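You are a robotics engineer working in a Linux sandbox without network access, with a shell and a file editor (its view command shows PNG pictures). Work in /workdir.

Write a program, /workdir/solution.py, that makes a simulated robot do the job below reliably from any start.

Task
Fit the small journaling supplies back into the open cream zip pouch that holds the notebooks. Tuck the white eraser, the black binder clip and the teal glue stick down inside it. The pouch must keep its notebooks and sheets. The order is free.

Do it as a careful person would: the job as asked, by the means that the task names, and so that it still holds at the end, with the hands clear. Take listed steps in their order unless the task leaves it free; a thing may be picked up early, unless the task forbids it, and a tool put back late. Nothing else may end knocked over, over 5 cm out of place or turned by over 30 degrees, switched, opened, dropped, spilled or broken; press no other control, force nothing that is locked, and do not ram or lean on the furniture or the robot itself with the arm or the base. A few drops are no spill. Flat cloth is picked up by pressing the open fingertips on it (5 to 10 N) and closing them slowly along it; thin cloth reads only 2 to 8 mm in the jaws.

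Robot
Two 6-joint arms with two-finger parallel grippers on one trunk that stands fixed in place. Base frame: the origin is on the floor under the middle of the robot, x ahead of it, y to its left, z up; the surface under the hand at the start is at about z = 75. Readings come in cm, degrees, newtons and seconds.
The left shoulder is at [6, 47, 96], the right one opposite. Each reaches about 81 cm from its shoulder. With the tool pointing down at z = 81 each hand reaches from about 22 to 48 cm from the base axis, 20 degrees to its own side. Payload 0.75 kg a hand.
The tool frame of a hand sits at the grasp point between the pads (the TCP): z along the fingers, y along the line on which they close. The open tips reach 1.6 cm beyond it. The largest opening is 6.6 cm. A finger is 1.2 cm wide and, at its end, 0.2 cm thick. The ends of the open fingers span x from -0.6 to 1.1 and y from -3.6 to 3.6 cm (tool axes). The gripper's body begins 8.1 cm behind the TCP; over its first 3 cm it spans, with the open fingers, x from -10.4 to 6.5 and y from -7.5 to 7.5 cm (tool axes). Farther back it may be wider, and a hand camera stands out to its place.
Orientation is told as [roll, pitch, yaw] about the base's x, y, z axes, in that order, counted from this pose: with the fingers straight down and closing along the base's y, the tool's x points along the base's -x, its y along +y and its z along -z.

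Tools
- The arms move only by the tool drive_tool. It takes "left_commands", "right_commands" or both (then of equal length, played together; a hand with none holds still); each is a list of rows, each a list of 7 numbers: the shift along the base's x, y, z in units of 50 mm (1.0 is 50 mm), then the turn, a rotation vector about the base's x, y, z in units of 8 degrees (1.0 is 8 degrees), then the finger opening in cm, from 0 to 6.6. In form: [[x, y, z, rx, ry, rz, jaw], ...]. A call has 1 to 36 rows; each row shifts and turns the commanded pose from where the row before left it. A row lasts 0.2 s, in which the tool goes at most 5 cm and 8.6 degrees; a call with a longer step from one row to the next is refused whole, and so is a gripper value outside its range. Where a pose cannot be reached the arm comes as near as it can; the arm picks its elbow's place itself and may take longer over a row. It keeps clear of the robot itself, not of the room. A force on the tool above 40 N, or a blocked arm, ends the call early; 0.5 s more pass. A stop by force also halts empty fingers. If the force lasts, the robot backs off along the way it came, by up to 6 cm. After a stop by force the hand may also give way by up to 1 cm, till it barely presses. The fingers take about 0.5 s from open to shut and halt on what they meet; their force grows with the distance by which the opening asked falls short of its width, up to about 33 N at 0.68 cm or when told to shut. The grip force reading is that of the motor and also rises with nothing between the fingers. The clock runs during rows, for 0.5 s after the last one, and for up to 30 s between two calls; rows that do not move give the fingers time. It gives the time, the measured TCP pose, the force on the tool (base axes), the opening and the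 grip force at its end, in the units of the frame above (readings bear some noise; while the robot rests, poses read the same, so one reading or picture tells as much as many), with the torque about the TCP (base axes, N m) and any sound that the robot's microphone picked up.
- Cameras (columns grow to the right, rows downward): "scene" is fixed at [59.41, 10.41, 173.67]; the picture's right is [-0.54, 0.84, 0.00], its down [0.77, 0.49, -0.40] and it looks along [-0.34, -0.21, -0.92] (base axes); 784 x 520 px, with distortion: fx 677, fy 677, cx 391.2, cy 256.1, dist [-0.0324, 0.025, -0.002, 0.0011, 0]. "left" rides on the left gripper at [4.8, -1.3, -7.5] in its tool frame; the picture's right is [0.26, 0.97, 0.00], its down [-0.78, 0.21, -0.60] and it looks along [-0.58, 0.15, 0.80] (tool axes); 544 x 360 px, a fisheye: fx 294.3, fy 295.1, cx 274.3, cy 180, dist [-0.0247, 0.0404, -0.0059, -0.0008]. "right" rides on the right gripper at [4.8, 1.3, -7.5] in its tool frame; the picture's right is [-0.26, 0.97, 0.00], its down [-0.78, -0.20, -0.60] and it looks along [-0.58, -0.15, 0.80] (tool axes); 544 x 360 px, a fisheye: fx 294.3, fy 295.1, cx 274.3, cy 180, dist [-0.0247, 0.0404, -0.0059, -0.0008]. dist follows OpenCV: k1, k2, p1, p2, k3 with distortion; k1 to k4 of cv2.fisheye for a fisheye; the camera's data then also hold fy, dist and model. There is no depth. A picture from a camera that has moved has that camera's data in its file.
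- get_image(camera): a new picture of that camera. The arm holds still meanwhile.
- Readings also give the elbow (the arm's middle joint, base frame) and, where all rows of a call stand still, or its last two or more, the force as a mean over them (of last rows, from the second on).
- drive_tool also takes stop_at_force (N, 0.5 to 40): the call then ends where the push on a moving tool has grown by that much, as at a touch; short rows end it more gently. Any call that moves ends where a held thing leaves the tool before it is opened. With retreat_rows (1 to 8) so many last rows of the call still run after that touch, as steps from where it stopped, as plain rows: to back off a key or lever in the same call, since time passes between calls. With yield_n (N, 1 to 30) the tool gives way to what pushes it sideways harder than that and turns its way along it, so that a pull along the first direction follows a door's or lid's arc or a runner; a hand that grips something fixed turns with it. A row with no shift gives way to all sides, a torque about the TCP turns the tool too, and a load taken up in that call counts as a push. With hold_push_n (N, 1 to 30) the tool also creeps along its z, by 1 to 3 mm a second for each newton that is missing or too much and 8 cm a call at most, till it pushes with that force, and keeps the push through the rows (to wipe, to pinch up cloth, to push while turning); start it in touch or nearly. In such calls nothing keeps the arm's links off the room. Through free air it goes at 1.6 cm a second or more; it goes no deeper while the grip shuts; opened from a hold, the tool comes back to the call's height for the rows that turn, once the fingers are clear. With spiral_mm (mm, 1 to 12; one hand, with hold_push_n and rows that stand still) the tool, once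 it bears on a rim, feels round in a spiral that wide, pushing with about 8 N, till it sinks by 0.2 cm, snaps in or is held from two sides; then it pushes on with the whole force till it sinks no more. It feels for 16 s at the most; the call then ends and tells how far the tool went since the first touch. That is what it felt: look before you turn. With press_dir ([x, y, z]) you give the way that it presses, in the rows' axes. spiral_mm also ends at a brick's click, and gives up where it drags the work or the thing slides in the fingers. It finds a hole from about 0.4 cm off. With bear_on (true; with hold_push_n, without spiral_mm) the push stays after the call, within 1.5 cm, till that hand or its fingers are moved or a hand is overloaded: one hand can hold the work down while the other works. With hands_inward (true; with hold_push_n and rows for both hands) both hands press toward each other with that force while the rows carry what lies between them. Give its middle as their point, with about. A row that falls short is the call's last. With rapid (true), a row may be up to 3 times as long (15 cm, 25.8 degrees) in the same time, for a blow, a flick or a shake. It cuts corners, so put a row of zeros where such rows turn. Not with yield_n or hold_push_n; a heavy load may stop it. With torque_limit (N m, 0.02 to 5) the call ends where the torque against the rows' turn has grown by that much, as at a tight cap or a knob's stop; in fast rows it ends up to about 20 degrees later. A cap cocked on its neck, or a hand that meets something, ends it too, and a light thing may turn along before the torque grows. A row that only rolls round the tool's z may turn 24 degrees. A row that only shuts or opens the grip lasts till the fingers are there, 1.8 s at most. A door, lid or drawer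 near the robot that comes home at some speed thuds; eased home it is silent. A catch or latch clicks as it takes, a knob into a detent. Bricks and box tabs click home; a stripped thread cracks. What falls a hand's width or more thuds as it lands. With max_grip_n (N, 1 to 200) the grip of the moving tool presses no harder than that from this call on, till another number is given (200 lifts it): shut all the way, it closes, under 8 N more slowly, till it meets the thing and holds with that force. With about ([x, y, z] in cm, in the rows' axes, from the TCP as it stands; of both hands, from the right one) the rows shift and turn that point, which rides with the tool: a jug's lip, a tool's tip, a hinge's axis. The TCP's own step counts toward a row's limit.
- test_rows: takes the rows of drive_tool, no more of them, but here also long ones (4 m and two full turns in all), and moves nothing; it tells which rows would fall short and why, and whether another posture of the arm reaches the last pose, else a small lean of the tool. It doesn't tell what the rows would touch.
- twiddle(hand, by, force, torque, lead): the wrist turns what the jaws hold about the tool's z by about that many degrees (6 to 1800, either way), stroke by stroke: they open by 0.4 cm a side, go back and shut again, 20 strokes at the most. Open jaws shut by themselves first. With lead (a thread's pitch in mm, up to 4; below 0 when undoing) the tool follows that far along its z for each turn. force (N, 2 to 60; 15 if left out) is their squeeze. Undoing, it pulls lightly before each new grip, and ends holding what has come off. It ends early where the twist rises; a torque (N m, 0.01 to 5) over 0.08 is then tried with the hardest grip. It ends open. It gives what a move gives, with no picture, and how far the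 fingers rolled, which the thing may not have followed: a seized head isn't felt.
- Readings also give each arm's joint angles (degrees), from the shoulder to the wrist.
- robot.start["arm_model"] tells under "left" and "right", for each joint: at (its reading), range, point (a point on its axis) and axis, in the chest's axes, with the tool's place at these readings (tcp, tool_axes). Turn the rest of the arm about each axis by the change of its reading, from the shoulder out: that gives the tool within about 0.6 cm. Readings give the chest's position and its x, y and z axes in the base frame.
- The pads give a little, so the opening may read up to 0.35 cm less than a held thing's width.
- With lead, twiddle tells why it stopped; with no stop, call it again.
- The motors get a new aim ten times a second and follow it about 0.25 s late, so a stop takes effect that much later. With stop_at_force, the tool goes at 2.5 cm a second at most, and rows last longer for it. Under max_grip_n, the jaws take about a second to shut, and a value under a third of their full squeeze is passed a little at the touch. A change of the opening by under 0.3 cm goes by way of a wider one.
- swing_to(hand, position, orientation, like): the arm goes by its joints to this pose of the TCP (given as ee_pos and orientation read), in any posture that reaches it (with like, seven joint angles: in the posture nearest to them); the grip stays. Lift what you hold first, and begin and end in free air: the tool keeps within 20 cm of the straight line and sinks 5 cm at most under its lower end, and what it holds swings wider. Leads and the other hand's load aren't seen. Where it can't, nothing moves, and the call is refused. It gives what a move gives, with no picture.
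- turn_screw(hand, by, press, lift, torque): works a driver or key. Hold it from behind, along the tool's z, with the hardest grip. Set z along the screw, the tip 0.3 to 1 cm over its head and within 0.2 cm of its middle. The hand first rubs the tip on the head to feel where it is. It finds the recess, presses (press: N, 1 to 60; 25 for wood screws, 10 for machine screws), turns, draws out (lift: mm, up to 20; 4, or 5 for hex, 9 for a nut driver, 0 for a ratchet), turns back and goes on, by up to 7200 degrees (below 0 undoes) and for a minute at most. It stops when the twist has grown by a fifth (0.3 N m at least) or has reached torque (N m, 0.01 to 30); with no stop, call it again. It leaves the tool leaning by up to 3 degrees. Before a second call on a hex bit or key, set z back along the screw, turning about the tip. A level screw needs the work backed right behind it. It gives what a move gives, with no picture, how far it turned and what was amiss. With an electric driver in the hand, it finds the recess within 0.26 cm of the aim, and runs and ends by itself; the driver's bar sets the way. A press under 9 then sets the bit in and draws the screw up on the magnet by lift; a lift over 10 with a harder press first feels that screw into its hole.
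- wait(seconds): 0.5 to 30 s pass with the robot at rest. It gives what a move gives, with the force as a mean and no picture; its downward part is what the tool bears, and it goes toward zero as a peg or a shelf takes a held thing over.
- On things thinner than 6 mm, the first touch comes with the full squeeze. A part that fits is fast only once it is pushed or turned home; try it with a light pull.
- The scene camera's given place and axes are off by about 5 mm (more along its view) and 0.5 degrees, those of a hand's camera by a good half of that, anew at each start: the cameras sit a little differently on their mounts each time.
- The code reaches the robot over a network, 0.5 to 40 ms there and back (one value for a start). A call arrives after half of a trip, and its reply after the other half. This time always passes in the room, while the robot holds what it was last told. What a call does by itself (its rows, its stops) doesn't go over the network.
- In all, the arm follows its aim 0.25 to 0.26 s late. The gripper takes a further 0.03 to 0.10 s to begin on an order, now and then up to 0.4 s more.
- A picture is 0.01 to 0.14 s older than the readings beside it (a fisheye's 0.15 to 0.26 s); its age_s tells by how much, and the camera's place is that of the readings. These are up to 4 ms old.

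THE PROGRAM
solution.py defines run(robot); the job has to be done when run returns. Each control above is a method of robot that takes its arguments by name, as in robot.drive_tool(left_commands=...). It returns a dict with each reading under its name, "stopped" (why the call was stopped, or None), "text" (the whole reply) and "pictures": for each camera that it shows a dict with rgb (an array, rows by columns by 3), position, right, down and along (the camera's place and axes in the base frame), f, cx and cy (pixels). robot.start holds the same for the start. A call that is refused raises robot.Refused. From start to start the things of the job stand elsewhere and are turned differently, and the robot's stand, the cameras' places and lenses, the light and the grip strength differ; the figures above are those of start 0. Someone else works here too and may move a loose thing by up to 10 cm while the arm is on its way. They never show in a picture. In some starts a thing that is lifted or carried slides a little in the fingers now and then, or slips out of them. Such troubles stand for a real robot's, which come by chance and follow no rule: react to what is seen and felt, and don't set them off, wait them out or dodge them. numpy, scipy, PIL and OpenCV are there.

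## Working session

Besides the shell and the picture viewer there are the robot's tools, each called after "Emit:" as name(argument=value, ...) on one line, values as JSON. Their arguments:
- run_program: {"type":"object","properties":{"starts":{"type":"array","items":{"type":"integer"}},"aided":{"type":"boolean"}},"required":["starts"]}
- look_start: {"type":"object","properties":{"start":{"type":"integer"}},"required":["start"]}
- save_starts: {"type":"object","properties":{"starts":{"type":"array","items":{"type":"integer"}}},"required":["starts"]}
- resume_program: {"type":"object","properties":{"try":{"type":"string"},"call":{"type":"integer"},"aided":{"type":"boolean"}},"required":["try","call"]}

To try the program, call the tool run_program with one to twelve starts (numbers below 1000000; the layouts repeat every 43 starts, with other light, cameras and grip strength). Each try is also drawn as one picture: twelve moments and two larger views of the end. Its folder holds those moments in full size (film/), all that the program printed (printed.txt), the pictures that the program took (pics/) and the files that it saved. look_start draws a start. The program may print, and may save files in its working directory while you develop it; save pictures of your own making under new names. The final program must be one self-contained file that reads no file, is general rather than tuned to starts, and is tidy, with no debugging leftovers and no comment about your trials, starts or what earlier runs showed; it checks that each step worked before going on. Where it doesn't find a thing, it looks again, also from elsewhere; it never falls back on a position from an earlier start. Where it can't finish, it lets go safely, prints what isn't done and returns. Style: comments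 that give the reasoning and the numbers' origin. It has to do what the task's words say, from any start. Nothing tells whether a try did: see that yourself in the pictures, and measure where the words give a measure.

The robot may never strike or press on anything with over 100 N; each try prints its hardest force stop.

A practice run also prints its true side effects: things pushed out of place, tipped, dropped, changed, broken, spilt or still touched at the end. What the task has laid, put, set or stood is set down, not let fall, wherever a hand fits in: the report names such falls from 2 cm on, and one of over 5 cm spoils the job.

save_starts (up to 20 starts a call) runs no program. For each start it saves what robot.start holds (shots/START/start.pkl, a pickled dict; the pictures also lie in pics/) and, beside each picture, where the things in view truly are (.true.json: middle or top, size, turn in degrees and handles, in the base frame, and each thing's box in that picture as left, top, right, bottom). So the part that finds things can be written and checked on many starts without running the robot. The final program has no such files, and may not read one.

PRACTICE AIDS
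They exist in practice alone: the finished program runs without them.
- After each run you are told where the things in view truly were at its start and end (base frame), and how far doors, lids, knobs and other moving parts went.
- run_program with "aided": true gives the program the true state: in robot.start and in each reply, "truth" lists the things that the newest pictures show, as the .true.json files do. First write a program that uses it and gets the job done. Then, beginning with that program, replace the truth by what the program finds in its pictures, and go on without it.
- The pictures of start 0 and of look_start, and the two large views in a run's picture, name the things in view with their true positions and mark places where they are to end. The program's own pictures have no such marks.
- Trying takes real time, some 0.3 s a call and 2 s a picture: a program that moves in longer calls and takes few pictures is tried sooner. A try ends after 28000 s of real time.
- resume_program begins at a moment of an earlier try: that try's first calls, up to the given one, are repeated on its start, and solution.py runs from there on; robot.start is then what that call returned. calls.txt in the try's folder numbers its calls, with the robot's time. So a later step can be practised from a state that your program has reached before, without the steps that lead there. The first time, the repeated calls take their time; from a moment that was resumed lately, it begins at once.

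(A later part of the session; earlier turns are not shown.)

```bash
cd /workdir && cat parts/20_arm.py
```

```text
# ---------------------------------------------------------------- the arms

OPEN = 6.6
CLEAR_HEIGHT = RIM + 3    # a hand may truly be 2 cm lower than read
# The hand's body in tool axes is a cross: the finger rail, a big bracket toward -x, the camera
# toward +x, and the wrist behind them. Extents from the robot's data sheet and the scene picture.
HAND_BODY = np.vstack([
    grid_points([-3.5, 0, 3], np.linspace(-7.5, 7.5, 9), [-8.1, -11]),
    grid_points([-10.4, -8, -6], [-2.6, 0, 2.6], [-8.6, -12]),
    grid_points([4, 6.4], [-2.4, 0, 2.4], [-7.2, -9]),
    grid_points([-3.5, 0, 3.5], [-3.5, 0, 3.5], [-15, -20])])


def finger_points(gap):
    """Outline of the two fingers, which thicken from 0.2 cm at the tip to 4 cm at the rail."""
    return np.array([(x, side * y, 1.6 - 9.7 * t) for t in np.linspace(0, 1, 8) for side in (-1, 1)
                     for y in (gap / 2, gap / 2 + 0.2 + 4 * t) for x in (-0.6 - t, 1.1 + t)])


def finger_solids(gap):
    """What hides the camera's view: each finger's wedge, and the round cover at its root."""
    wedge = [(x, y, z) for z, xs, ys in ((1.7, (-0.2, 1.0), (0, 0.3)), (-4.5, (-1.3, 1.9), (0, 3.2))) for x in xs for y in ys]
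    cover = [(0.4 + 2.1 * np.cos(a), y, -5.2 + 2.1 * np.sin(a)) for a in np.arange(12) * np.pi / 6 for y in (0.3, 4.2)]
    return [(np.array(part) + [0, gap / 2, 0]) * [1, side, 1] for part in (wedge, cover) for side in (-1, 1)]


class Arm:
    """One arm: closed-form kinematics, and moves that make up for its soft, sticking joints."""

    JOINTS = [0, 1, 3, 4, 5, 6]    # of the seven readings, the third is no real joint
    # Folded over the robot's own plate: out of the scene camera's view and of the other arm's way.
    PARKED = np.array([100.0, -32, 118, 0, 94, 0])

    def __init__(self, robot, name):
        self.robot, self.name = robot, name
        self.side = 1 if name == "left" else -1
        model = robot.start["arm_model"][name]
        _, shoulder, _, elbow, _, wrist, _ = np.array(model["point"])
        self.shoulder = shoulder + robot.start["chest position"]
        self.upper, self.fore = np.linalg.norm(elbow - shoulder), np.linalg.norm(wrist - elbow)
        self.hand = np.linalg.norm(model["tcp"] - wrist)
        outward = level(-self.side * model["at"][0])
        self.crank = bearing([(elbow - shoulder)[2], (elbow - shoulder) @ outward]) - model["at"][1]
        self.limits = np.array(model["range"])[self.JOINTS].T
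        self.jaw = OPEN
        self.read(robot.start)
        self.commanded, self.lead = self.pose, np.zeros(6)
        self.mount = self.pose.inverse() @ Picture(robot.start["pictures"][name]).camera
        self.load = self.source = None    # what it holds, and the pose at which it took it

    def look(self):
        parts = finger_solids(self.gap) + ([self.load.corners] if self.load else [])
        return Picture(self.robot.get_image(camera=self.name)["pictures"][self.name], map(self.pose.place, parts))

    def lowest(self, pose):
        """Height of the lowest point of the hand, and of what it holds, at this pose."""
        return pose.place(np.vstack([HAND_BODY, finger_points(self.jaw), *([self.load.corners] if self.load else [])]))[:, 2].min()

    def raised(self, pose):
        return pose.shifted(UP * max(0, CLEAR_HEIGHT - self.lowest(pose)))

    def forward(self, q):
        base = turn(-UP * self.side * q[0])
        fore = base @ turn(LEFT * (q[1] + q[2]))
        axes = fore @ turn(-UP * self.side * q[3]) @ turn(LEFT * q[4]) @ turn(-UP * self.side * q[5])
        upper = base @ turn(LEFT * (q[1] + self.crank))
        return Pose(self.shoulder + self.upper * upper[:, 2] + self.fore * fore[:, 2] + self.hand * axes[:, 2], axes)

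    def inverse(self, pose):
        """Joint angles with the elbow up and the wrist bent forward; an arm too short stretches."""
        wrist = pose.origin - self.hand * pose.axes[:, 2] - self.shoulder
        cosine = (wrist @ wrist - self.upper ** 2 - self.fore ** 2) / (2 * self.upper * self.fore)
        bend = np.arccos(np.clip(cosine, -1, 1))
        upper = (bearing([wrist[2], np.hypot(*wrist[:2])])
                 - bearing([self.upper + self.fore * np.cos(bend), self.fore * np.sin(bend)]))
        fore = upper + np.degrees(bend)
        rest = (turn(UP * bearing(wrist)) @ turn(LEFT * fore)).T @ pose.axes
        return np.array([-self.side * bearing(wrist), upper - self.crank, fore - upper + self.crank,
                         -self.side * bearing(rest[:, 2]), np.degrees(np.arccos(np.clip(rest[2, 2], -1, 1))),
                         -self.side * bearing([-rest[2, 0], rest[2, 1]])])

    def ease(self, pose):
        """Degrees left before a joint limit, a straight elbow or a straight wrist; below 0 out of reach."""
        q = self.inverse(pose)
        return min((q - self.limits[0]).min() - 3, (self.limits[1] - q).min() - 3, q[2] - self.crank - 12, q[4] - 10)

    def read(self, reply):
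        self.reply = reply
        axes = Rotation.from_euler("xyz", reply[self.name + "_orientation"], degrees=True).as_matrix()
        self.pose = Pose(reply[self.name + "_ee_pos"], axes @ FINGERS_DOWN)
        self.q = self.inverse(self.pose)
        self.gap = reply[self.name + "_finger_gap"]

    def play(self, pose):
        """How far each joint trails its command while it moves: friction, more with a long lever."""
        lever = (np.hypot(*(pose.origin - self.shoulder)[:2]) - 50) / 20
        return np.array([0.17, 1.15 + 0.18 * lever, 0.32, 0.2, 0.28, 0.24])

    def aim(self, q, lead):
        """The pose to command for these angles. The elbow follows a fifth of the shoulder's lead by itself."""
        return self.forward(q + lead - [0, 0, 0.2 * lead[1], 0, 0, 0])

    def rows_to(self, pose):
        """Rows of drive_tool (5 cm, 8 degrees a unit) that take the command on to this pose."""
        shift, spin = pose.origin - self.commanded.origin, turn_between(self.commanded.axes, pose.axes)
        count = int(max(1, np.ceil(np.linalg.norm(shift) / 4.9), np.ceil(np.linalg.norm(spin) / 8.4)))
        self.commanded = pose
        return [[*map(float, shift / 5 / count), *map(float, spin / 8 / count), float(self.jaw)]] * count

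    def drive(self, rows, **options):
        for first in range(0, len(rows), 36):
            self.read(self.robot.drive_tool(**{self.name + "_commands": rows[first:first + 36]}, **options))
            if self.reply["stopped"]:    # a stop resets the command to where the tool is
                self.commanded, self.lead = self.pose, np.zeros(6)
                return False
        return True

    def follow(self, path, give=None):
        """Go through these joint angles, each joint commanded ahead by its play. False if stopped.

        With give, it feels its way down: the force reading is mostly friction, but the soft arm
        falls behind by 1 cm for about 6.5 N. It stops, and eases off, once that lag has grown by give."""
        model = self.aim(self.q, self.lead)
        # What the command holds beyond the play is the sag under gravity: keep it.
        sag, twist = self.commanded.origin - model.origin, model.axes.T @ self.commanded.axes
        start, last, lead, run, rows, lags, arrived = self.q, self.q, self.lead, np.zeros(6), [], [], True
        for q in [*path, path[-1]]:
            step, last = q - last, q
            run = np.where(run * step >= 0, run + step, step)
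            lead = np.where(np.abs(run) > 0.12, np.sign(run) * self.play(self.forward(q)), lead)
            ahead = self.aim(q, lead)
            rows += self.rows_to(Pose(ahead.origin + sag, ahead.axes @ twist))
            if give:
                if not self.drive(rows):
                    return False
                lags.append(self.pose.origin[2] - self.forward(q).origin[2])
                rows, arrived = [], lags[-1] < min(0.25, np.median(lags)) + give
                if not arrived:
                    rows = self.rows_to(self.commanded.shifted(UP * lags[-1]))
                    break
        if not self.drive(rows):
            return False
        play = self.play(self.pose)
        self.lead = np.where(np.abs(self.q - start) > 0.25, np.sign(lead) * play,
                             np.clip(lead + last - self.q, -play, play))
        return arrived

    def line(self, *goals, step=3.0, give=None):
        """Straight lines through the goals, step cm in each row of 0.2 s."""
        path, here = [], self.pose
        for goal in goals:
            shift, spin = goal.origin - here.origin, turn_between(here.axes, goal.axes)
            count = int(max(1, np.ceil(np.linalg.norm(shift) / step), np.ceil(np.linalg.norm(spin) / 7)))
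            path += [self.inverse(Pose(here.origin + shift * k / count, turn(spin * k / count) @ here.axes))
                     for k in range(1, count + 1)]
            here = goal
        return self.follow(path, give)

    def miss(self, goal):
        return np.linalg.norm(self.pose.origin - goal.origin)

    def creep(self, goal):
        """A line in legs of 1 cm, each set out afresh from the reading, so that errors do not add up."""
        start = self.pose.origin
        for share in np.linspace(0, 1, int(self.miss(goal)) + 2)[1:]:
            leg = Pose(start + (goal.origin - start) * share, goal.axes)
            if not self.line(leg, step=0.4):    # in a stretched arm, friction alone can read as 40 N
                self.line(leg, step=0.25)

    def bob(self, rise, give=None):
        """Up or down by the shoulder alone. With the other joints at rest the lag is steady to
        0.1 cm, so a light touch shows, and nothing scrapes sideways on what is touched."""
        lever = np.hypot(*(self.pose.origin - self.shoulder)[:2])
        heights = np.linspace(0, rise, int(abs(rise) / 0.2) + 2)[1:]
        return self.follow([self.q - [0, np.degrees(height / lever), 0, 0, 0, 0] for height in heights], give)

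    def joint_path(self, goal):
        """Even steps in joint space, each short enough for one row."""
        probe = [self.forward(q) for q in np.linspace(self.q, goal, 13)]
        rows = np.cumsum([0] + [max(np.linalg.norm(b.origin - a.origin) / 4.2,
                                    np.linalg.norm(turn_between(a.axes, b.axes)) / 7.6, 1e-3)
                                for a, b in zip(probe, probe[1:])])
        shares = np.interp(np.linspace(0, rows[-1], int(rows[-1]) + 2)[1:], rows, np.linspace(0, 1, 13))
        return [self.q + (goal - self.q) * share for share in shares]

    def rise(self):
        if self.lowest(self.pose) < CLEAR_HEIGHT - 1:
            self.line(self.raised(self.pose), step=2)

    def swing(self, goal):
        """Up, then through joint space to these angles, the way arched to keep the hand high."""
        self.rise()
        path = self.joint_path(goal)
        for index, q in enumerate(path[:-1]):
            pose = self.forward(q)
            # Raised by the shoulder joint alone, which cannot run into a limit of the wrist.
            lack = max(0, CLEAR_HEIGHT - self.lowest(pose)) / np.hypot(*(pose.origin - self.shoulder)[:2])
            path[index] = q - np.array([0, np.degrees(lack), 0, 0, 0, 0])
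        return self.follow(path)

    def park(self):
        if np.abs(self.q - self.PARKED).max() > 5:
            self.swing(self.PARKED)

    def set_jaws(self, opening):
        """A stop by force halts the fingers too, so the order is given again."""
        self.jaw = opening
        return any(self.drive(self.rows_to(self.commanded)) for _ in range(3))
```

```bash
cd /workdir && cat parts/10_geometry.py parts/15_vision.py parts/17_things.py
```

```text
from copy import copy
from itertools import chain, product

import cv2
import numpy as np
from scipy.linalg import block_diag
from scipy.spatial import ConvexHull
from scipy.spatial.transform import Rotation

# ---------------------------------------------------------------- geometry (cm, degrees)

AHEAD, LEFT, UP = np.eye(3)
FINGERS_DOWN = np.diag([-1.0, 1.0, -1.0])    # the tool's axes at orientation [0, 0, 0]
TABLE = 75.0


def turn(vector):
    """Rotation matrix of a rotation vector in degrees."""
    return cv2.Rodrigues(np.radians(np.asarray(vector, float)))[0]


def turn_between(old, new):
    return Rotation.from_matrix(new @ old.T).as_rotvec(degrees=True)


def level(heading):
    return turn(UP * heading) @ AHEAD


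def bearing(vector):
    return np.degrees(np.arctan2(vector[1], vector[0]))


def wrap(angle):
    return (angle + 180) % 360 - 180


def at_height(point, z):
    return np.array([point[0], point[1], z])


def hand_axes(heading, tilt=0, camera_up=False):
    """Fingers leaning by tilt from straight down toward the heading, closing level.

    The hand's camera is then on the underside; half a roll brings it to the top."""
    return turn(UP * heading) @ turn(-LEFT * tilt) @ FINGERS_DOWN @ turn(UP * 180 * camera_up)


class Pose:
    """Where a rigid thing is: its origin and its axes (columns) in the base frame."""

    def __init__(self, origin, axes):
        self.origin, self.axes = np.asarray(origin, float), axes

    @classmethod
    def upright(cls, origin, heading):
        return cls(origin, turn(UP * heading))

    @property
    def heading(self):
        return bearing(self.axes[:, 0])

    def place(self, points):
        return np.asarray(points, float) @ self.axes.T + self.origin

    def local(self, points):
        return (np.asarray(points, float) - self.origin) @ self.axes

    def inverse(self):
        return Pose(self.local(np.zeros(3)), self.axes.T)

    def shifted(self, shift):
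        return Pose(self.origin + shift, self.axes)

    def __matmul__(self, other):
        return Pose(self.place(other.origin), self.axes @ other.axes)


def alike(one, other, distance, angle):
    return np.linalg.norm(one.origin - other.origin) < distance and np.linalg.norm(turn_between(one.axes, other.axes)) < angle


def grid_points(xs, ys, zs):
    return np.array([(x, y, z) for x in xs for y in ys for z in zs], float)


class Block:
    """An upright box that the hand has to keep clear of."""

    def __init__(self, pose, low, high):
        self.pose, self.low, self.high = pose, np.array(low, float), np.array(high, float)

    def distance(self, points):
        local = self.pose.local(points)
        outside = np.maximum(self.low - local, local - self.high)
        return (np.linalg.norm(np.maximum(outside, 0), axis=-1) + np.minimum(outside.max(-1), 0)).min()


# The plate that carries the two arms, as the scene camera shows it.
PLATFORM = Block(Pose.upright([0, 0, 0], 0), [-25, -62, 0], [17, 62, 83.3])



# ---------------------------------------------------------------- seeing

# What sets a surface off from its surroundings, as weights on the logarithms of red, green and
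# blue. Only differences across an edge are used, so exposure and colour cast drop out. The wooden
# table is richer in red than in blue by a logarithm of about 0.4, in light and in shade alike;
# white, black and steel are not. Glossy black mirrors the wood, so its darkness has to count too.
GREY, BLACK, PALE = np.array([[-4, 0, 4], [-4.5, -0.5, 3.5], [-1.5, 0, 3.5]])
TEAL, YELLOW, WHITE, PLAIN = np.array([[-2, 2, 0], [1.5, 1.5, -3], [0.5, 0, 2.5], [0, 0, 0]])


class Picture:
    """A picture with its camera's model. A hand's own fingers and load are blanked out."""

    def __init__(self, shot, blanks=()):
        u, _, v = np.linalg.svd(np.transpose([shot["right"], shot["down"], shot["along"]]))
        self.camera = Pose(shot["position"], u @ v)
        self.focal, self.centre = np.array([shot["f"], shot["fy"]]), np.array([shot["cx"], shot["cy"]])
        self.lens, self.fisheye = np.array(shot["dist"], float), shot["model"] == "fisheye"
        self.rgb = np.asarray(shot["rgb"], np.float32)
        self.free = np.ones(self.rgb.shape[:2], np.float32)
        for corners in blanks:
            hull = cv2.convexHull(np.int32(self.pixels(corners)))
            cv2.fillConvexPoly(self.free, hull, 0)
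            cv2.polylines(self.free, [hull], True, 0, 16)    # the camera's mount is some 3 mm off
        self.layers = {}

    def unmasked(self):
        whole = copy(self)
        whole.free, whole.layers = np.ones_like(self.free), {}
        return whole

    def pixels(self, points):
        x, y, z = np.moveaxis(self.camera.local(points), -1, 0)
        k = self.lens
        if self.fisheye:
            radius = np.hypot(x, y) + 1e-9
            angle = np.minimum(np.arctan2(radius, z), 1.5)
            scale = angle * np.polyval([*k[::-1], 1], angle ** 2) / radius
            return np.stack([x * scale, y * scale], -1) * self.focal + self.centre
        x, y = x / z, y / z
        r2 = x * x + y * y
        scale = np.polyval([k[4], k[1], k[0], 1], r2) + 2 * (k[2] * y + k[3] * x)
        return np.stack([x * scale + k[3] * r2, y * scale + k[2] * r2], -1) * self.focal + self.centre

    def pixels_per_cm(self, point):
        return self.focal[0] / np.linalg.norm(point - self.camera.origin)

    def layer(self, blur):
        """At this blur: the log colours, and each edge's sharpness with its doubled direction."""
        if blur not in self.layers:
            smooth = cv2.GaussianBlur(self.rgb, (0, 0), blur)
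            down, right = np.gradient(smooth, axis=(0, 1))
            energy = (right ** 2 + down ** 2).sum(2) + 1e-6
            # Measured against the steepest slope nearby, an edge peaks at 1 whatever its contrast.
            # The floor, a slope of 1 to 4 grey levels across the blur, keeps grain and wood figure out.
            floor = 3 * ((0.7 + smooth.mean(2) / 85) / blur) ** 2
            window = cv2.getStructuringElement(cv2.MORPH_ELLIPSE, (2 * round(2 * blur + 1) + 1,) * 2)
            scale = self.free / (cv2.dilate(energy, window) + floor)
            edges = np.dstack([(right ** 2 - down ** 2).sum(2) * scale, 2 * (right * down).sum(2) * scale, self.free])
            self.layers[blur] = np.log(smooth + 12), edges
        return self.layers[blur]

    def probe(self, outline, origins, axes, blur, reach=0.15):
        """Per pose and outline point: how sharp an edge runs along it and how well the tone steps
        across it (both -1 to 1), the colour reach cm inside, whether it is in view, and its length."""
        colours, edges = self.layer(blur)
        points, steps, tones = outline
        at, ahead = (self.pixels(origins[:, None] + p @ axes.transpose(0, 2, 1)) for p in (points, points + steps))
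        length = np.linalg.norm(ahead - at, axis=-1) + 1e-9
        inward = (ahead - at)[..., ::-1] * [1, -1] / length[..., None]
        edge = sample(edges, at)
        sharp = edge[..., 0] * (inward[..., 0] ** 2 - inward[..., 1] ** 2) + edge[..., 1] * 2 * inward.prod(-1)
        inward *= max(1.5 * blur + 0.5, reach * self.pixels_per_cm(origins[0]))
        inside, outside = sample(colours, at + inward), sample(colours, at - inward)
        return sharp, np.tanh(((inside - outside) * tones).sum(-1)), inside, edge[..., 2], length

    def support(self, outline, origins, axes, blur):
        """Per pose and outline point: its support (-1 to 1), whether it is in view, and its length."""
        sharp, contrast, _, in_view, length = self.probe(outline, origins, axes, blur)
        return np.where(outline[2].any(1), 0.65 * sharp + 0.35 * contrast * in_view, sharp), in_view, length


def sample(image, pixels):
    return cv2.remap(image, np.float32(pixels), None, cv2.INTER_LINEAR)


class Solid:
    """A convex part of a thing, of one tone."""

    def __init__(self, corners, tone):
        hull = ConvexHull(corners)
        self.planes, self.tone = hull.equations, tone
        # Each edge once per face it bounds, running anticlockwise as seen from outside that face.
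        ends, faces = [], []
        for face, (triangle, neighbours) in enumerate(zip(hull.points[hull.simplices], hull.neighbors)):
            sense = int(np.sign(np.cross(triangle[1] - triangle[0], triangle[2] - triangle[0]) @ self.planes[face, :3]))
            ends += [[triangle[(k + sense) % 3], triangle[(k - sense) % 3]] for k in range(3)]
            faces += [[face, neighbour] for neighbour in neighbours]
        self.ends, self.faces = np.array(ends), np.array(faces)
        normals = self.planes[self.faces, :3]
        self.creases = ((normals[:, 0] * normals[:, 1]).sum(1) < 0.65) & (self.faces[:, 0] < self.faces[:, 1])

    def contour(self, eye):
        front = (self.planes @ [*eye, 1] > 0)[self.faces]
        return ([(start, end, self.tone, 1) for start, end in self.ends[front[:, 0] & ~front[:, 1]]]
                + [(start, end, PLAIN, 0.7) for start, end in self.ends[front.all(1) & self.creases]])

    def hides(self, points, eye):
        normals = self.planes[:, :3].T
        rate = (eye - points) @ normals + 1e-9
        crossing = -(points @ normals + self.planes[:, 3] + 0.04) / rate
        return np.where(rate < 0, crossing, 0).max(1) < np.where(rate > 0, crossing, 1).min(1)


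def polyline(points, tone, weight=1):
    """Fixed lines of a shape; seen from above, the toned surface lies to their left."""
    points = np.array(points, float)
    return [(start, end, tone, weight) for start, end in zip(points, points[1:])]


class Shape:
    """What a thing looks like: the contours of its solids, and fixed lines.

    bends are the ways in which a soft thing yields: functions that tell how far each point moves."""

    def __init__(self, solids=(), lines=(), bends=()):
        self.solids, self.lines, self.bends = solids, list(lines), bends

    def bent(self, outline, amounts):
        points, steps, tones = outline
        return points + sum(amount[:, None, None] * bend(points) for amount, bend in zip(amounts.T, self.bends)), steps, tones

    def outline(self, eye, count):
        """Points spread evenly over the lines as seen from eye, with their directions and tones."""
        lines = self.lines + [line for solid in self.solids for line in solid.contour(eye)]
        starts, ends, tones, weights = map(np.array, zip(*lines))
        lengths = weights * np.linalg.norm(np.cross(ends - starts, eye - starts), axis=1) / ((eye - starts) ** 2).sum(1)
        totals = np.cumsum([0, *lengths])
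        place = np.interp((np.arange(count) + 0.5) / count * totals[-1], totals, np.arange(len(totals)))
        line = place.astype(int)
        steps = (ends - starts)[line]
        points = starts[line] + steps * (place - line)[:, None]
        shown = ~np.any([np.zeros(count, bool), *(solid.hides(points, eye) for solid in self.solids)], 0)
        return points[shown], 0.02 * (steps / lengths[line, None] * weights[line, None] * totals[-1] / count)[shown], tones[line][shown]


class Sighting:
    """A shape at a pose in a picture.

    quality is the mean support for its outline. Clutter often matches two or three sides of a
    thing, so relief tells how the weakest quarter of its first solid's outline stands out."""

    def __init__(self, picture, shape, pose, amounts):
        outline = shape.bent(shape.outline(pose.local(picture.camera.origin), 160), amounts[None])
        view = outline, pose.origin[None], pose.axes[None], max(0.8, round(0.04 * picture.pixels_per_cm(pose.origin)))
        support, in_view, length = picture.support(*view)
        self.pose, self.in_view, self.length = pose, in_view.mean(), length.sum()
        self.quality, self.relief = support.mean() / max(self.in_view, 0.3), 0
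        if shape.solids:
            tone = shape.solids[0].tone
            own = (outline[2] == tone).all(1) & (in_view > 0.5)
            contrast, colours = (values[own] for values in picture.probe(*view, 0.35)[1:3])
            # Teal stands out from wood as grey does. On its own scale it reads 0.65 or more, grey 0.2 at most.
            right_colour = (colours @ TEAL > 0.5) == np.array_equal(tone, TEAL)
            self.relief = np.sort([0, *contrast * right_colour])[:own.sum() // 4 + 1].mean()


def fit(picture, shape, guess, shifts, turns, effort=3000):
    """The pose near guess whose outline the picture supports best.

    shifts and turns are rows of vectors (cm, degrees): the ways in which the guess may be wrong,
    each as long as its standard deviation. A swarm of poses is drawn from them and then bred,
    on a less and less blurred picture."""
    ways = block_diag(shifts, turns, np.eye(len(shape.bends)))
    random = np.random.default_rng(0)
    swarm = random.normal(size=(effort, len(ways))) * random.uniform(0.3, 1.3, (effort, 1))
    scale = picture.pixels_per_cm(guess.origin)
    # A step of 1 cm, of 20 degrees or of 2 bends moves an outline by about 1 cm.
    stride = np.minimum(1 / np.linalg.norm(ways / np.repeat([1, 20, 2], [3, 3, len(shape.bends)]), axis=1), 2)
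    best = guess
    for width in np.geomspace(0.3, 0.02, 14):
        blur = max(0.8, round(width * scale * 0.6))
        change = swarm @ ways
        origins = guess.origin + change[:, :3]
        axes = Rotation.from_rotvec(change[:, 3:6], degrees=True).as_matrix() @ guess.axes
        outline = shape.outline(best.local(picture.camera.origin), 48 if width > 0.2 else 110)
        support, in_view, length = picture.support(shape.bent(outline, change[:, 6:]), origins, axes, blur)
        # Summed by length, so that matching all of a thing beats matching one face of it.
        merit = ((support - 0.15 * in_view) * length).sum(1) / np.median(length.sum(1))
        order = np.argsort(0.006 * (swarm ** 2).sum(1) - merit)[:24]
        best = Pose(origins[order[0]], axes[order[0]])
        parent, one, other = swarm[order[random.integers(24, size=(3, effort // 10))]]
        swarm = np.vstack([swarm[order], parent + 0.6 * (one - other) + random.normal(size=parent.shape) * width * stride * 0.7])
    return Sighting(picture, shape, best, change[order[0], 6:])


def proposals(picture, shape, rest, count):
    """The likeliest poses on the whole table for a thing that rests like the pose rest.

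    The picture is redrawn as seen from above, and the thing's outline slid over it at each heading."""
    cell, span = 0.3, 40
    points, steps, tones = shape.outline(rest.local(rest.origin + 300 * UP), 150)
    points, steps = rest.place(points)[tones.any(1)], steps[tones.any(1)] @ rest.axes.T
    tones = tones[tones.any(1)]
    middle = at_height(points.mean(0), 0)
    rest, points = rest.shifted(-middle), points - middle
    ground = np.stack(np.meshgrid(np.arange(18, 85, cell), np.arange(-58, 68, cell), [np.median(points[:, 2])]), -1)[:, :, 0]
    pixels = picture.pixels(ground)
    colours = cv2.GaussianBlur(sample(picture.layer(0.8)[0], pixels), (0, 0), 0.8)
    in_view = cv2.erode(sample(picture.free, pixels), np.ones((5, 5)))
    slopes = {}
    for tone in np.unique(tones, axis=0):
        slope = np.float32(np.gradient(colours @ tone, axis=(1, 0)))
        slopes[tuple(tone)] = slope * in_view / np.sqrt((slope ** 2).sum(0) + 0.3 ** 2)
    headings, scores = np.arange(0, 360, 10), []
    for heading in headings:
        cells = np.round((points @ turn(UP * heading).T)[:, 1::-1] / cell).astype(int) + span
        inward = steps @ turn(UP * (heading + 90)).T / np.linalg.norm(steps, axis=1, keepdims=True)
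        score = 0
        for tone, slope in slopes.items():
            for axis in (0, 1):
                kernel = np.zeros((2 * span + 1,) * 2, np.float32)
                np.add.at(kernel, tuple(cells.T), inward[:, axis] * (tones == tone).all(1))
                score = score + cv2.filter2D(slope[axis], -1, kernel, borderType=cv2.BORDER_CONSTANT)
        scores.append(score)
    best = np.max(scores, 0)
    peaks = np.argwhere(best == cv2.dilate(best, np.ones((17, 17))))
    peaks = sorted(map(tuple, peaks), key=lambda peak: -best[peak])[:count]
    # Which end is which often shows only in details that this coarse match leaves out.
    return [[Pose.upright(at_height(ground[peak], 0), headings[np.argmax([score[peak] for score in scores])] + flip) @ rest
             for flip in (0, 180)] for peak in peaks]


def refit(picture, shape, guess, across, depth, tilt, spin, effort=3000):
    """A fit whose doubts lie across and along the line of sight, in tilt, and about the vertical."""
    ray = guess.origin - picture.camera.origin
    sight = np.linalg.svd([ray])[2]
    return fit(picture, shape, guess, sight * [[depth], [across], [across]], np.diag([tilt, tilt, spin]), effort)


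def search(picture, shape, rest, count, effort=700):
    """Sightings all over the table, the best first. A hand's camera may point 2 to 6 degrees off."""
    depth, tilt = (1.0, 2.0) if picture.fisheye else (0.1, 0.1)
    found = [max((refit(picture, shape, guess, 0.5, depth, tilt, 8, effort) for guess in guesses), key=lambda seen: seen.quality)
             for guesses in proposals(picture, shape, rest, count)]
    return sorted(found, key=lambda seen: -seen.quality)


# ---------------------------------------------------------------- the things

def barrel(*rings):
    return [(x, radius * np.cos(angle), radius * np.sin(angle)) for x, radius in rings for angle in np.arange(20) * np.pi / 10]


# A supply's frame sits in the middle of its bounding box. x runs along it, from the end that the
# jaws take to the foot that goes into the pouch first; y runs across the jaws.
# Between the black fingers, a white thing stands out by its brightness more than by its colour.
GLUE_SHAPE, HELD_GLUE_SHAPE = (Shape([Solid(barrel((-4.85, 0.5), (-4.7, 1.0), (-4.35, 1.24), (-1.3, 1.24)), TEAL),
                                      Solid(barrel((-1.3, 1.17), (4.85, 1.17)), tone)]) for tone in (GREY, WHITE))
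ERASER_SHAPE, HELD_ERASER_SHAPE = (Shape([Solid(grid_points([-3.1, 3.1], [-1.08, 1.08], [-0.6, 0.57]), tone)])
                                   for tone in (GREY, (GREY + 2 * PALE) / 3))
CLIP_PROFILE = [(-2.65, 0.81), (-1.15, 0.81), (-0.65, 0), (-1.15, -0.81), (-2.65, -0.81)]
CLIP_WIRE = np.array([(-0.65, 1.1, 0), (-0.15, 0.55, 0), (2.1, 0.6, -0.1), (2.58, 0.28, -0.15)])
CLIP_SHAPE = Shape([Solid([(x, y, z) for x, z in CLIP_PROFILE for y in (-1.6, 1.6)], BLACK)],
                   polyline([*CLIP_WIRE, *(CLIP_WIRE * [1, -1, 1])[::-1]], PLAIN, 0.6))


class Supply:
    """size: along x, y, z. rests: the ways it can stand or lie, the usual one first.
    quality: the least that its outline gets in a clear view."""

    def __init__(self, name, shape, size, rests, quality, held_shape=None):
        self.name, self.shape, self.size, self.quality = name, shape, np.array(size), quality
        self.held_shape = held_shape or shape
        self.rests = [Pose(UP * (TABLE + self.extent(turn(spin), UP) / 2), turn(spin)) for spin in rests]
        self.corners = grid_points(*np.outer(self.size, [-0.5, 0.5]))

    def extent(self, axes, direction):
        return np.abs(direction @ axes) @ self.size

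    def certain(self, seen):
        return seen.in_view > 0.85 and seen.quality > self.quality and seen.relief > 0.3

    def likely(self, seen):
        return seen.quality > 0.75 * self.quality and seen.relief > 0.12


GLUE = Supply("glue stick", GLUE_SHAPE, (9.7, 2.45, 2.45), [LEFT * 90, UP * 0], 0.4, HELD_GLUE_SHAPE)
ERASER = Supply("eraser", ERASER_SHAPE, (6.2, 2.2, 1.2), [UP * 0, AHEAD * 90], 0.48, HELD_ERASER_SHAPE)
CLIP = Supply("binder clip", CLIP_SHAPE, (5.3, 3.2, 1.65), [UP * 0], 0.28)

# The pouch's frame sits in the middle of its mouth; x runs toward the zip's slider. The rim is
# a pale band 0.55 cm wide round the lens-shaped mouth; the yellow notebook marks the middle.
RIM, BOOKS = 87.5, 85.85    # heights of the rim and of the tallest notebook
RIM_X = [-10.6, -9, -7, -5, -2.5, 0, 2.5, 4.5, 6, 7.3, 8.7]
RIM_LEFT = np.transpose([RIM_X, [0.46, 0.99, 1.97, 2.54, 2.83, 2.97, 3.19, 3.26, 2.86, 1.84, 0.42], np.zeros(11)])
RIM_RIGHT = np.transpose([RIM_X, [0.3, -0.27, -1.73, -2.66, -3.31, -3.6, -3.38, -2.78, -1.94, -0.91, 0.12], np.zeros(11)])


def band(line):
    """Both borders of the rim along one side, the inner one without the ends where the sides meet."""
    across = np.cross(np.gradient(line, axis=0), UP)
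    across *= 0.28 / np.linalg.norm(across, axis=1, keepdims=True)
    return polyline(line + across, PALE, 0.8) + polyline((line - across)[-2:0:-1], PALE)


def bulge(middle, side, shift):
    """The canvas gives way round this x, on one side (1 left, -1 right) or on both (0)."""
    def bend(points):
        x, y, z = points.T
        return np.outer(np.exp(-((x - middle) / 4.5) ** 2) * (z > -1) * (side * (y - 0.3) >= 0), shift)
    return bend


POUCH_SHAPE = Shape(
    lines=band(RIM_RIGHT) + band(RIM_LEFT[::-1]) + polyline(
        [(x, y, BOOKS - RIM) for x, y in ((7, 0.72), (-7.2, 0.72), (-7.2, -0.55), (7, -0.55))], YELLOW, 0.7),
    bends=[bulge(-3.5, 1, 0.5 * LEFT), bulge(-3.5, -1, 0.6 * LEFT), bulge(2.5, 1, 0.3 * LEFT), bulge(2.5, -1, 0.4 * LEFT),
           bulge(-11, 0, 0.4 * AHEAD), bulge(-11, 0, 0.3 * LEFT)])
POUCH_REST = Pose.upright(UP * RIM, 0)


def pouch_blocks(pouch):
    """The body, and the narrow beak by which the rim overhangs it at the end without the slider."""
    return [Block(pouch, [-9, -3.7, TABLE - RIM], [11.5, 3.7, 0.2]), Block(pouch, [-11.4, -1.6, -8], [-9, 1.6, 0.2])]
```

```bash
cd /workdir && cat dev/tail.py; cat /tmp/reach.py; cat dev/t_plan.py; cat dev/lib.py; cat dev/t_load.py dev/t_load2.py; ls runs | tail -30
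```

```text
# ======== development logging (not part of the solution)
import builtins, pickle, time as _time
_LOG=open('log.txt','w'); _REC=[]; _S={'n':0,'truth':{},'pic':None,'job':None}
def log(*a): builtins.print(*a,file=_LOG,flush=True)
def print(*a): builtins.print(*a); log('!!',*a)
_NAMES={id(GLUE_SHAPE):'glue stick',id(HELD_GLUE_SHAPE):'glue stick',id(ERASER_SHAPE):'eraser',id(HELD_ERASER_SHAPE):'eraser',id(CLIP_SHAPE):'binder clip',id(POUCH_SHAPE):'canvas zip pouch'}
def _pp(p): return (p.origin.copy(),p.axes.copy())
def _tpouch():
    t=_S['truth'].get('canvas zip pouch')
    if t:
        k=np.array(t['corners']); P=Pose.upright(at_height(t['centre'],0),bearing(k[0]-k[1]+k[3]-k[2]))
        if 'TP' not in _S or np.linalg.norm(P.origin-_S['TP'].origin)>1.2: _S['TP']=P; log('  true pouch',P.origin.round(1),round(P.heading))
        return _S['TP']
def _where(n):
    t=_S['now'].get(n); P=_tpouch()
    return '' if not(t and P) else f"{n[:2]}{P.local(t['centre']).round(1)} t{t.get('tilt')} {t.get('foot_top_z')}"
class _Tipped(Exception): pass
class _Robot:
    def __init__(s,r): s.r=r; s.start=r.start; s.Refused=r.Refused; s.t=0
    def drive_tool(s,**k):
        _S['n']+=1; o=s.r.drive_tool(**k); s.t=o['time_s']
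        h='left' if 'left_commands' in k else 'right'; a=[a for a in _S['job'].arms if a.name==h][0]
        _REC.append(dict(kind='drive',n=_S['n'],who=[__import__('sys')._getframe(i).f_code.co_name for i in (2,3,4,5)],rows=len(k[h+'_commands']),cmd=a.commanded.origin.copy(),pos=np.array(o[h+'_ee_pos']),force=np.array(o[h+'_contact_force']),gap=o[h+'_finger_gap'],stop=o['stopped']))
        if o['stopped']: log('STOP',_S['n'],o['stopped'])
        return o
    def get_image(s,camera):
        _S['n']+=1; o=s.r.get_image(camera=camera); _S['pic']=f"{_S['n']:03d}_{camera}"
        _S['now']={t['name']:t for t in o.get('truth',[])}; _S['truth'].update(_S['now'])
        if _S['now'].get('canvas zip pouch',{}).get('centre',[0,0,99])[2]<79: _S['tipped']=_S.get('tipped',0)+1
        if _S.get('tipped',0)>1: log('!! TIPPED'); raise _Tipped
        arm=[a for a in _S['job'].arms if a.name==camera]
        _REC.append(dict(kind='pic',pic=_S['pic'],truth=_S['now'],gap=arm[0].gap if arm else None,tool=_pp(arm[0].pose) if arm else None,load=(arm[0].load.supply.name,_pp(arm[0].load.pose)) if arm and arm[0].load else None,pouch=_pp(_S['job'].pouch) if _S['job'].pouch else None)); return o
_pinit=Picture.__init__
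def _pi(s,*a): _pinit(s,*a); s.name=_S['pic']
Picture.__init__=_pi
_search,_fit=search,fit; _depth=[0]
def search(picture,shape,rest,count,*a):
    _depth[0]+=1; r=_search(picture,shape,rest,count,*a); _depth[0]-=1; n=_NAMES[id(shape)]; t=_S['now'].get(n)
    _REC.append(dict(kind='search',pic=picture.name,name=n,rest=_pp(rest),found=[(_pp(x.pose),x.quality,x.in_view) for x in r]))
    return r
def fit(picture,shape,guess,shifts,turns,effort=3000):
    r=_fit(picture,shape,guess,shifts,turns,effort)
    if not _depth[0]:
        n=_NAMES[id(shape)]; who=__import__('sys')._getframe(1).f_code.co_name; who=__import__('sys')._getframe(2).f_code.co_name if who=='refit' else who
        _REC.append(dict(kind='fit',who=who,pic=picture.name,name=n,guess=_pp(guess),shifts=shifts,turns=turns,effort=effort,pose=_pp(r.pose),q=r.quality,v=r.in_view))
        if who!='<genexpr>': log(f'  {picture.name} {who} {n[:2]} q{r.quality:.2f} r{r.relief:.2f} v{r.in_view:.2f} d{guess.local(r.pose.origin).round(1)} w{(turn_between(guess.axes,r.pose.axes)@guess.axes).round()}')
    return r
def _wrap(cls,name,before=None,after=None):
    f=getattr(cls,name)
    def g(s,*a,**k):
        if before: before(s,*a,**k)
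        r=f(s,*a,**k)
        if after: after(r,s,*a,**k)
        return r
    setattr(cls,name,g)
def _cand(r,s,picture,supply):
    t=_S['now'].get(supply.name)
    log(f'  {picture.name} cand {supply.name[:2]}',' '.join(f"{x.quality:.2f}/{x.relief:.2f}@{x.pose.origin[:2].round().astype(int)}"+('*' if t and np.linalg.norm((x.pose.origin-t['centre'])[:2])<4 else '') for x in r[:3]), f"true {t['centre']} {t['yaw']}" if t and supply is _S.get('sup') else '')
_wrap(Job,'candidates',after=_cand)
_wrap(Job,'locate',before=lambda s,sup:(_S.update(sup=sup),log(f'== {sup.name} t={s.robot.t}')),after=lambda r,s,sup:log('  located',r.origin.round(1),round(r.heading)))
_wrap(Job,'take',before=lambda s,sup,p,a,g:log(f'take {a.name} hd{bearing(g.pose.axes[:,2]):.0f} tilt{np.degrees(np.arccos(-g.pose.axes[2,2])):.0f} open{g.opening:.1f} cost{g.cost:.1f} comfort{s.comfort(a,g):.0f} q{a.inverse(g.pose).round()}'),
      after=lambda r,s,sup,p,a,g:log(f'  taken gap {a.gap} foot{a.load.foot.round(1)} tilt{a.load.tilt:.0f}'))
_wrap(Job,'set_down',before=lambda s,a,g:log('set_down',g.origin.round()))
_wrap(Job,'plan_move',before=lambda *a:_S.update(c=_time.process_time()),after=lambda r,*a:log('  plan_move',bool(r),round(_time.process_time()-_S['c'],1),'s'))
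def _sp(r,s,a):
    _S['P']=r[1]; log(f'tuck {a.name} q{a.q.round()} tilt{a.load.tilt:.0f} foot{a.load.foot.round(1)}'); _S['in']=a; _state(a,False)
def _state(a,look=True):
    if not a.load or not _S['truth'] and not _S.get('P'): return
    if look and _S['truth']: a.look()
    L=a.load; P=_S['P']; T=a.pose@L.pose
    log(f"   believed centre{(P.local(T.origin)+RIM*UP).round(1)} foot{(P.local(a.pose.place(L.foot))+RIM*UP).round(1)} | {_where(L.supply.name)} "+(' '.join(f"{m[:2]}{_tpouch().local(_S['now'][m]['centre'])[1]:.1f}" for m in ('kraft card','grey notebook','yellow notebook') if m in _S['now']) if _tpouch() else ''))
_wrap(Job,'sight_pouch',after=_sp)
_wrap(Arm,'bob',after=lambda r,a,*x,**k:(log('   sink',r) if k.get('give') else log('   hop'),_S.get('in') is a and _state(a)))
_wrap(Arm,'creep',after=lambda r,a,*x,**k:_S.get('in') is a and _state(a))
_wrap(Arm,'line',after=lambda r,a,*x,**k:k.get('give') and (log('   sink',r),_S.get('in') is a and _state(a)))
def _done(r,s,a):
    _S['in']=None
    if _S['truth']: a.look(); log('  END',' | '.join(filter(None,map(_where,('glue stick','eraser','binder clip')))),_S['truth']['canvas zip pouch']['centre'])
_wrap(Job,'tuck',after=_done)
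_wrap(Job,'check_load',after=lambda r,s,a,p:log(f'  {p.name} check_load foot{a.load.foot.round(1)} tilt{a.load.tilt:.0f} lean{a.load.lean:.0f}'))
_wrap(Job,'poke',before=lambda s,a:log('   sink poke'))
_wrap(Job,'sinks',after=lambda r,s,a:log('   gone',r,a.gap))
_wrap(Job,'recover',before=lambda s:_S.update({'in':None}))
_wrap(Job,'__init__',after=lambda r,s,robot:_S.update(job=s))
_run=run
def run(robot):
    _S['now']={}
    try: _run(_Robot(robot))
    except _Tipped: print('pouch tipped')
    finally: pickle.dump(_REC,open('rec.pkl','wb')); log('cpu',round(_time.process_time()))
exec(open('/workdir/dev/lib.py').read())
np.set_printoptions(suppress=True,linewidth=220,precision=0)
class R:
    def __init__(s,k): s.start=pickle.load(open(f'/workdir/shots/{k}/start.pkl','rb'))
J=Job(R(0)); a=J.arms[0]; print(a.upper,a.fore,a.hand,a.crank,a.limits)
FOOT={GLUE:[-6.7,0,5.5],ERASER:[-3.9,0,4.5],CLIP:[-3.1,0,4.0]}
for k in (1,5,2,13,19,26,35,41,0):
    T=truths(k); p=true_pose(T['canvas zip pouch']); P=J.pouch=Pose(at_height(p.origin,RIM),p.axes); print('layout',k,P.origin,round(P.heading))
    for s in (GLUE,ERASER,CLIP):
        f=np.array(FOOT[s]); d=np.array([-np.sin(np.radians(51)),0,np.cos(np.radians(51))]); L=Load(s,Pose(f-d*s.size[0]/2,np.transpose([d,LEFT,np.cross(d,LEFT)])))
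        out=f'  {s.name[:2]}'
        for a in J.arms:
            ax=J.hanging_axes(a,L)
            if ax is None: out+=' | -'+' '*50; continue
            ps=[Pose(P.place(x)-ax@L.foot,ax) for x in (HOVER,at_height(ROUTES[s][0],0),at_height(ROUTES[s][1],-6))]
            out+=f' | hd{wrap(bearing(ax[:,2])-P.heading):4.0f} t{np.degrees(np.arccos(-ax[2,2])):.0f} {a.inverse(ps[1])} el{np.array([a.inverse(x)[2] for x in ps])}'
        print(out)
from lib import *
from multiprocessing import Pool
cv2.setNumThreads(1)
class R:
    def __init__(s,k): s.start=pickle.load(open(f'/workdir/shots/{k}/start.pkl','rb'))
def job(k):
    J=Job(R(k)); T=truths(k); p=true_pose(T['canvas zip pouch']); J.pouch=Pose(at_height(p.origin,RIM),p.axes); J.scene=Picture(J.robot.start['pictures']['scene']); out=f'{k:2d}'
    S=[GLUE,ERASER,CLIP]
    for i,s in enumerate(S):
        J.on_table={o:true_pose(T[o.name]) for o in S[i+1:]}; P=true_pose(T[s.name]); t=time.time()
        d=J.plans(s,P,True); out+=f' | {s.name[:2]} '+(f'{d[0][1].name[0]} {d[0][0]:3.0f} c{d[0][2].cost:.0f}' if d else '-       ')
        if not d or d[0][0]<=12:
            m=J.plan_move(s,P); out+=f' move {m[0].name[0]} {J.comfort(m[0],m[1]):.0f} c{m[1].cost:.0f} {np.linalg.norm(m[2].origin-m[1].pose.origin):.0f}cm {time.time()-t:.0f}s' if m else ' NONE'
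    return out
if __name__=='__main__':
    with Pool(2) as p: print('\n'.join(p.map(job,range(43))))
import glob,json,pickle,sys,time
sys.path.insert(0,'/workdir/dev')
for _f in sorted(glob.glob('/workdir/parts/*.py')): exec(compile(open(_f).read(),_f,'exec'))
from mont import mont
from cam import truths
def shot(path):
    p=json.load(open(path+'.json')); p['rgb']=cv2.imread(path+'.png')[...,::-1].copy(); return p
def tool_of(sh,side):
    "tool pose from the camera's pose"
    r=np.array([.26*side,.97,0]); d=np.array([-.78,.205*side,-.6]); a=np.array([-.58,.15*side,.8])
    u,_,v=np.linalg.svd(np.array([r,d,a]).T); mount=Pose([4.83,-1.28*side,-7.54],u@v)
    u,_,v=np.linalg.svd(np.transpose([sh['right'],sh['down'],sh['along']])); return Pose(sh['position'],u@v)@mount.inverse()
def pic(path,gap=None):
    sh=shot(path)
    if 'scene' in path or gap is None: return Picture(sh)
    T=tool_of(sh,1 if 'left' in path else -1); F=finger_points(gap)
    P=Picture(sh,[T.place(F[F[:,1]*s>0]) for s in (-1,1)]); P.tool=T; return P
def draw(P,shape,pose,size,out=300,also=(),centre=None,text=''):
    c=pose.origin if centre is None else centre
    a,b=P.pixels(c); k=P.pixels_per_cm(c)*size/out
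    im=cv2.warpAffine(np.uint8(P.rgb[...,::-1]),np.array([[k,0,a-out/2*k],[0,k,b-out/2*k]]),(out,out),flags=cv2.INTER_CUBIC|cv2.WARP_INVERSE_MAP)
    for p,col in [*((q,(255,128,0)) for q in also),(pose,(0,255,0))]:
        pts=shape.outline(p.local(P.camera.origin),90 if size<16 else 160)[0]
        for u in (P.pixels(p.place(pts))-[a,b])/k+out/2: cv2.circle(im,tuple(np.int32(u*16)),14,col,-1,cv2.LINE_AA,4)
    cv2.putText(im,text,(3,out-5),0,.45,(0,255,255),1)
    return im
def true_pose(t):
    n=t['name']
    if n=='glue stick': return Pose(t['centre'],turn(LEFT*90))
    if n=='canvas zip pouch':
        k=np.array(t['corners']); return Pose.upright(at_height(t['centre'],75),bearing(k[0]-k[1]+k[3]-k[2]))
    return Pose.upright(t['centre'],t['yaw']+(90 if n=='binder clip' else 0))
SH={'glue stick':GLUE_SHAPE,'eraser':ERASER_SHAPE,'binder clip':CLIP_SHAPE,'canvas zip pouch':POUCH_SHAPE}
SUP={s.name:s for s in (GLUE,ERASER,CLIP)}
class Run:
    def __init__(s,name):
        s.name=name; s.R=pickle.load(open(f'/workdir/runs/{name}/rec.pkl','rb'))
        fs=sorted((f[:-4] for f in glob.glob(f'/workdir/runs/{name}/pics/*.png') if not f.split('/')[-1].startswith('000')),key=lambda f:int(f.split('/')[-1].split('_')[0]))
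        s.pics={r['pic']:dict(r,path=f) for r,f in zip([r for r in s.R if r['kind']=='pic'],fs)}
        s.fits=[r for r in s.R if r['kind']=='fit']
    def pic(s,n):
        r=s.pics[n]; sh=shot(r['path'])
        if r['tool'] is None: return Picture(sh)
        T=Pose(*r['tool']); P=Picture(sh,[T.place(p) for p in finger_solids(r['gap'])]); P.tool=T; return P
def show(ims,cols,scale=1.0): mont(ims,'/workdir/view/m.png',min(cols,len(ims)),scale)
def whole(run,k,fits=True):
    P=run.pic(k); im=np.uint8(P.rgb[...,::-1]).copy(); c,_=cv2.findContours(np.uint8(P.free==0),cv2.RETR_LIST,1); cv2.drawContours(im,c,-1,(0,120,0),1)
    for n,t in run.pics[k]['truth'].items():
        if n in SUP: cv2.circle(im,np.int32(P.pixels(np.array(t['centre']))),3,(0,0,255))
    def dr(n,p,col):
        p=Pose(*p)
        for u in P.pixels(p.place(SH[n].outline(p.local(P.camera.origin),120 if 'pouch' in n else 50)[0])): cv2.circle(im,tuple(np.int32(u*16)),12,col,-1,cv2.LINE_AA,4)
    for r in run.R:
        if r.get('pic')==k and r['kind']=='fit': dr(r['name'],r['pose'],(0,255,0))
        if r.get('pic')==k and r['kind']=='search' and 'pouch' not in r['name']:
            for p,q,v in r['found'][:3]: dr(r['name'],p,(0,255,255))
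    cv2.putText(im,run.name[4:]+' '+k,(3,15),0,.5,(0,255,255)); return im
# t_load.py ITEM RUNPATTERN... : load fits, old way against several starts chosen by evidence
exec(open('/workdir/dev/lib.py').read())
np.set_printoptions(suppress=True,linewidth=220,precision=1)
import os
def evidence(P,shape,pose):
    o=shape.outline(pose.local(P.camera.origin),160)
    s,v,l=P.support(o,pose.origin[None],pose.axes[None],max(0.8,round(0.04*P.pixels_per_cm(pose.origin))))
    return ((s-0.15*v)*l).sum()
def new(P,T,L):
    a=T.axes.T; out=[]
    for s in (0,-12,12):
        g=T@Pose(np.zeros(3),turn(LEFT*s))@L.pose
        seen=fit(P,L.supply.held_shape,g,a*[[.4],[.2],[.4]],a*[[1],[3],[1]],2000)
        out.append((evidence(P,L.supply.held_shape,seen.pose),s,seen))
    return sorted(out,key=lambda o:-o[0])
def cases(item,pats):
    for pat in pats:
        for d in sorted(glob.glob(f'/workdir/runs/{pat}*')):
            run=Run(os.path.basename(d)); ks=list(run.pics); groups=[]; last=None
            for f in run.fits:
                r=run.pics[f['pic']]
                if f['who'] in('sight_pouch','check_load') and r['load'] and r['load'][0][:2]==item:
                    i=ks.index(f['pic'])
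                    if last is None or i-last>3: groups.append([])
                    if f['pic'] not in groups[-1]: groups[-1].append(f['pic'])
                    last=i
            for g in groups: yield run,g
def crop(P,T,L,fits,text,size=7.5,out=230):
    c=T.place([-0.3,0,0.3]); a,b=P.pixels(c); k=P.pixels_per_cm(c)*size/out
    im=cv2.warpAffine(np.uint8(P.rgb[...,::-1]),np.array([[k,0,a-out/2*k],[0,k,b-out/2*k]]),(out,out),flags=cv2.INTER_CUBIC|cv2.WARP_INVERSE_MAP)
    for p,col in fits:
        for u in (P.pixels(p.place(L.supply.held_shape.outline(p.local(P.camera.origin),70)[0]))-[a,b])/k+out/2: cv2.circle(im,tuple(np.int32(u*16)),14,col,-1,cv2.LINE_AA,4)
    cv2.putText(im,text,(3,out-5),0,.42,(0,255,255),1); return im
if __name__=='__main__':
  ims=[]
  for run,g in cases(sys.argv[1],sys.argv[2:]):
    r=run.pics[g[0]]; L=Load(SUP[r['load'][0]],Pose(*r['load'][1])); line=f"{run.name[1:]:12} {L.foot} t{L.tilt:.0f} "
    for k in (g[-2] if len(g)>1 else g[0],g[-1]):
        P=Picture(shot(run.pics[k]['path'])); T=Pose(*run.pics[k]['tool']); o=new(P,T,L); N=Load(L.supply,T.inverse()@o[0][2].pose)
        line+=f"| {N.foot} t{N.tilt:.0f} q{o[0][2].quality:.2f} "+' '.join(f"{e*100:.0f}" for e,_,_ in o)
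        ims.append(crop(P,T,L,[(o[0][2].pose,(0,255,0))],run.name[1:]+' '+k[:3]))
    print(line,'true tilt',run.pics[k]['truth'].get(L.supply.name,{}).get('tilt'))
  show(ims,8)
exec(open('/workdir/dev/t_load.py').read().split("if __name__")[0])
WHITE=np.array([0.5,0,2.5])
GLUE.held_shape=Shape([GLUE_SHAPE.solids[0],Solid(barrel((-1.3, 1.17), (4.85, 1.17)), WHITE)])
def new(P,T,L):
    a=T.axes.T; out=[]
    for s,lean in product((0,-10,10),(0,-8,8)):
        g=T@Pose(np.zeros(3),turn(LEFT*s+np.cross(L.down,LEFT)*lean))@L.pose
        seen=fit(P,L.supply.held_shape,g,a*[[.4],[.2],[.4]],a*[[2],[3],[2]],1500)
        out.append((evidence(P,L.supply.held_shape,seen.pose)/(seen.quality-0.15)*(seen.quality-0.7*L.supply.quality),s,seen))
    return sorted(out,key=lambda o:-o[0])
ims=[]
for run,g in cases(sys.argv[1],sys.argv[2:]):
    if len(g)<2: continue
    r=run.pics[g[0]]; L=Load(SUP[r['load'][0]],Pose(*r['load'][1])); line=f"{run.name[1:]:12} {L.foot} t{L.tilt:.0f} "
    A,B=(Picture(shot(run.pics[k]['path'])) for k in g[-2:]); M=B.unmasked(); M.rgb=(A.rgb+B.rgb)/2
    for P,k in ((B,g[-1]),(M,g[-1])):
        T=Pose(*run.pics[k]['tool']); o=new(P,T,L); N=Load(L.supply,T.inverse()@o[0][2].pose)
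        line+=f"| {N.foot} t{N.tilt:.0f} q{o[0][2].quality:.2f} "+' '.join(f"{e*100:.0f}" for e,_,_ in o[:3])
        ims.append(crop(P,T,L,[(o[0][2].pose,(0,255,0))],run.name[1:]+' '+k[:3]))
    print(line,'| last q%.2f'%Sighting(B,L.supply.held_shape,o[0][2].pose,np.zeros(0)).quality,'true tilt',run.pics[k]['truth'].get(L.supply.name,{}).get('tilt'))
show(ims,8)
020_start5
020_start9
021_start1
021_start10
021_start11
021_start13
021_start4
021_start5
021_start6
021_start8
022_start1
022_start15
022_start17
022_start18
022_start19
022_start4
022_start5
022_start8
023_start15
024_start15
024_start18
024_start4
025_start16
025_start20
025_start21
025_start23
025_start24
025_start27
025_start29
025_start41
```

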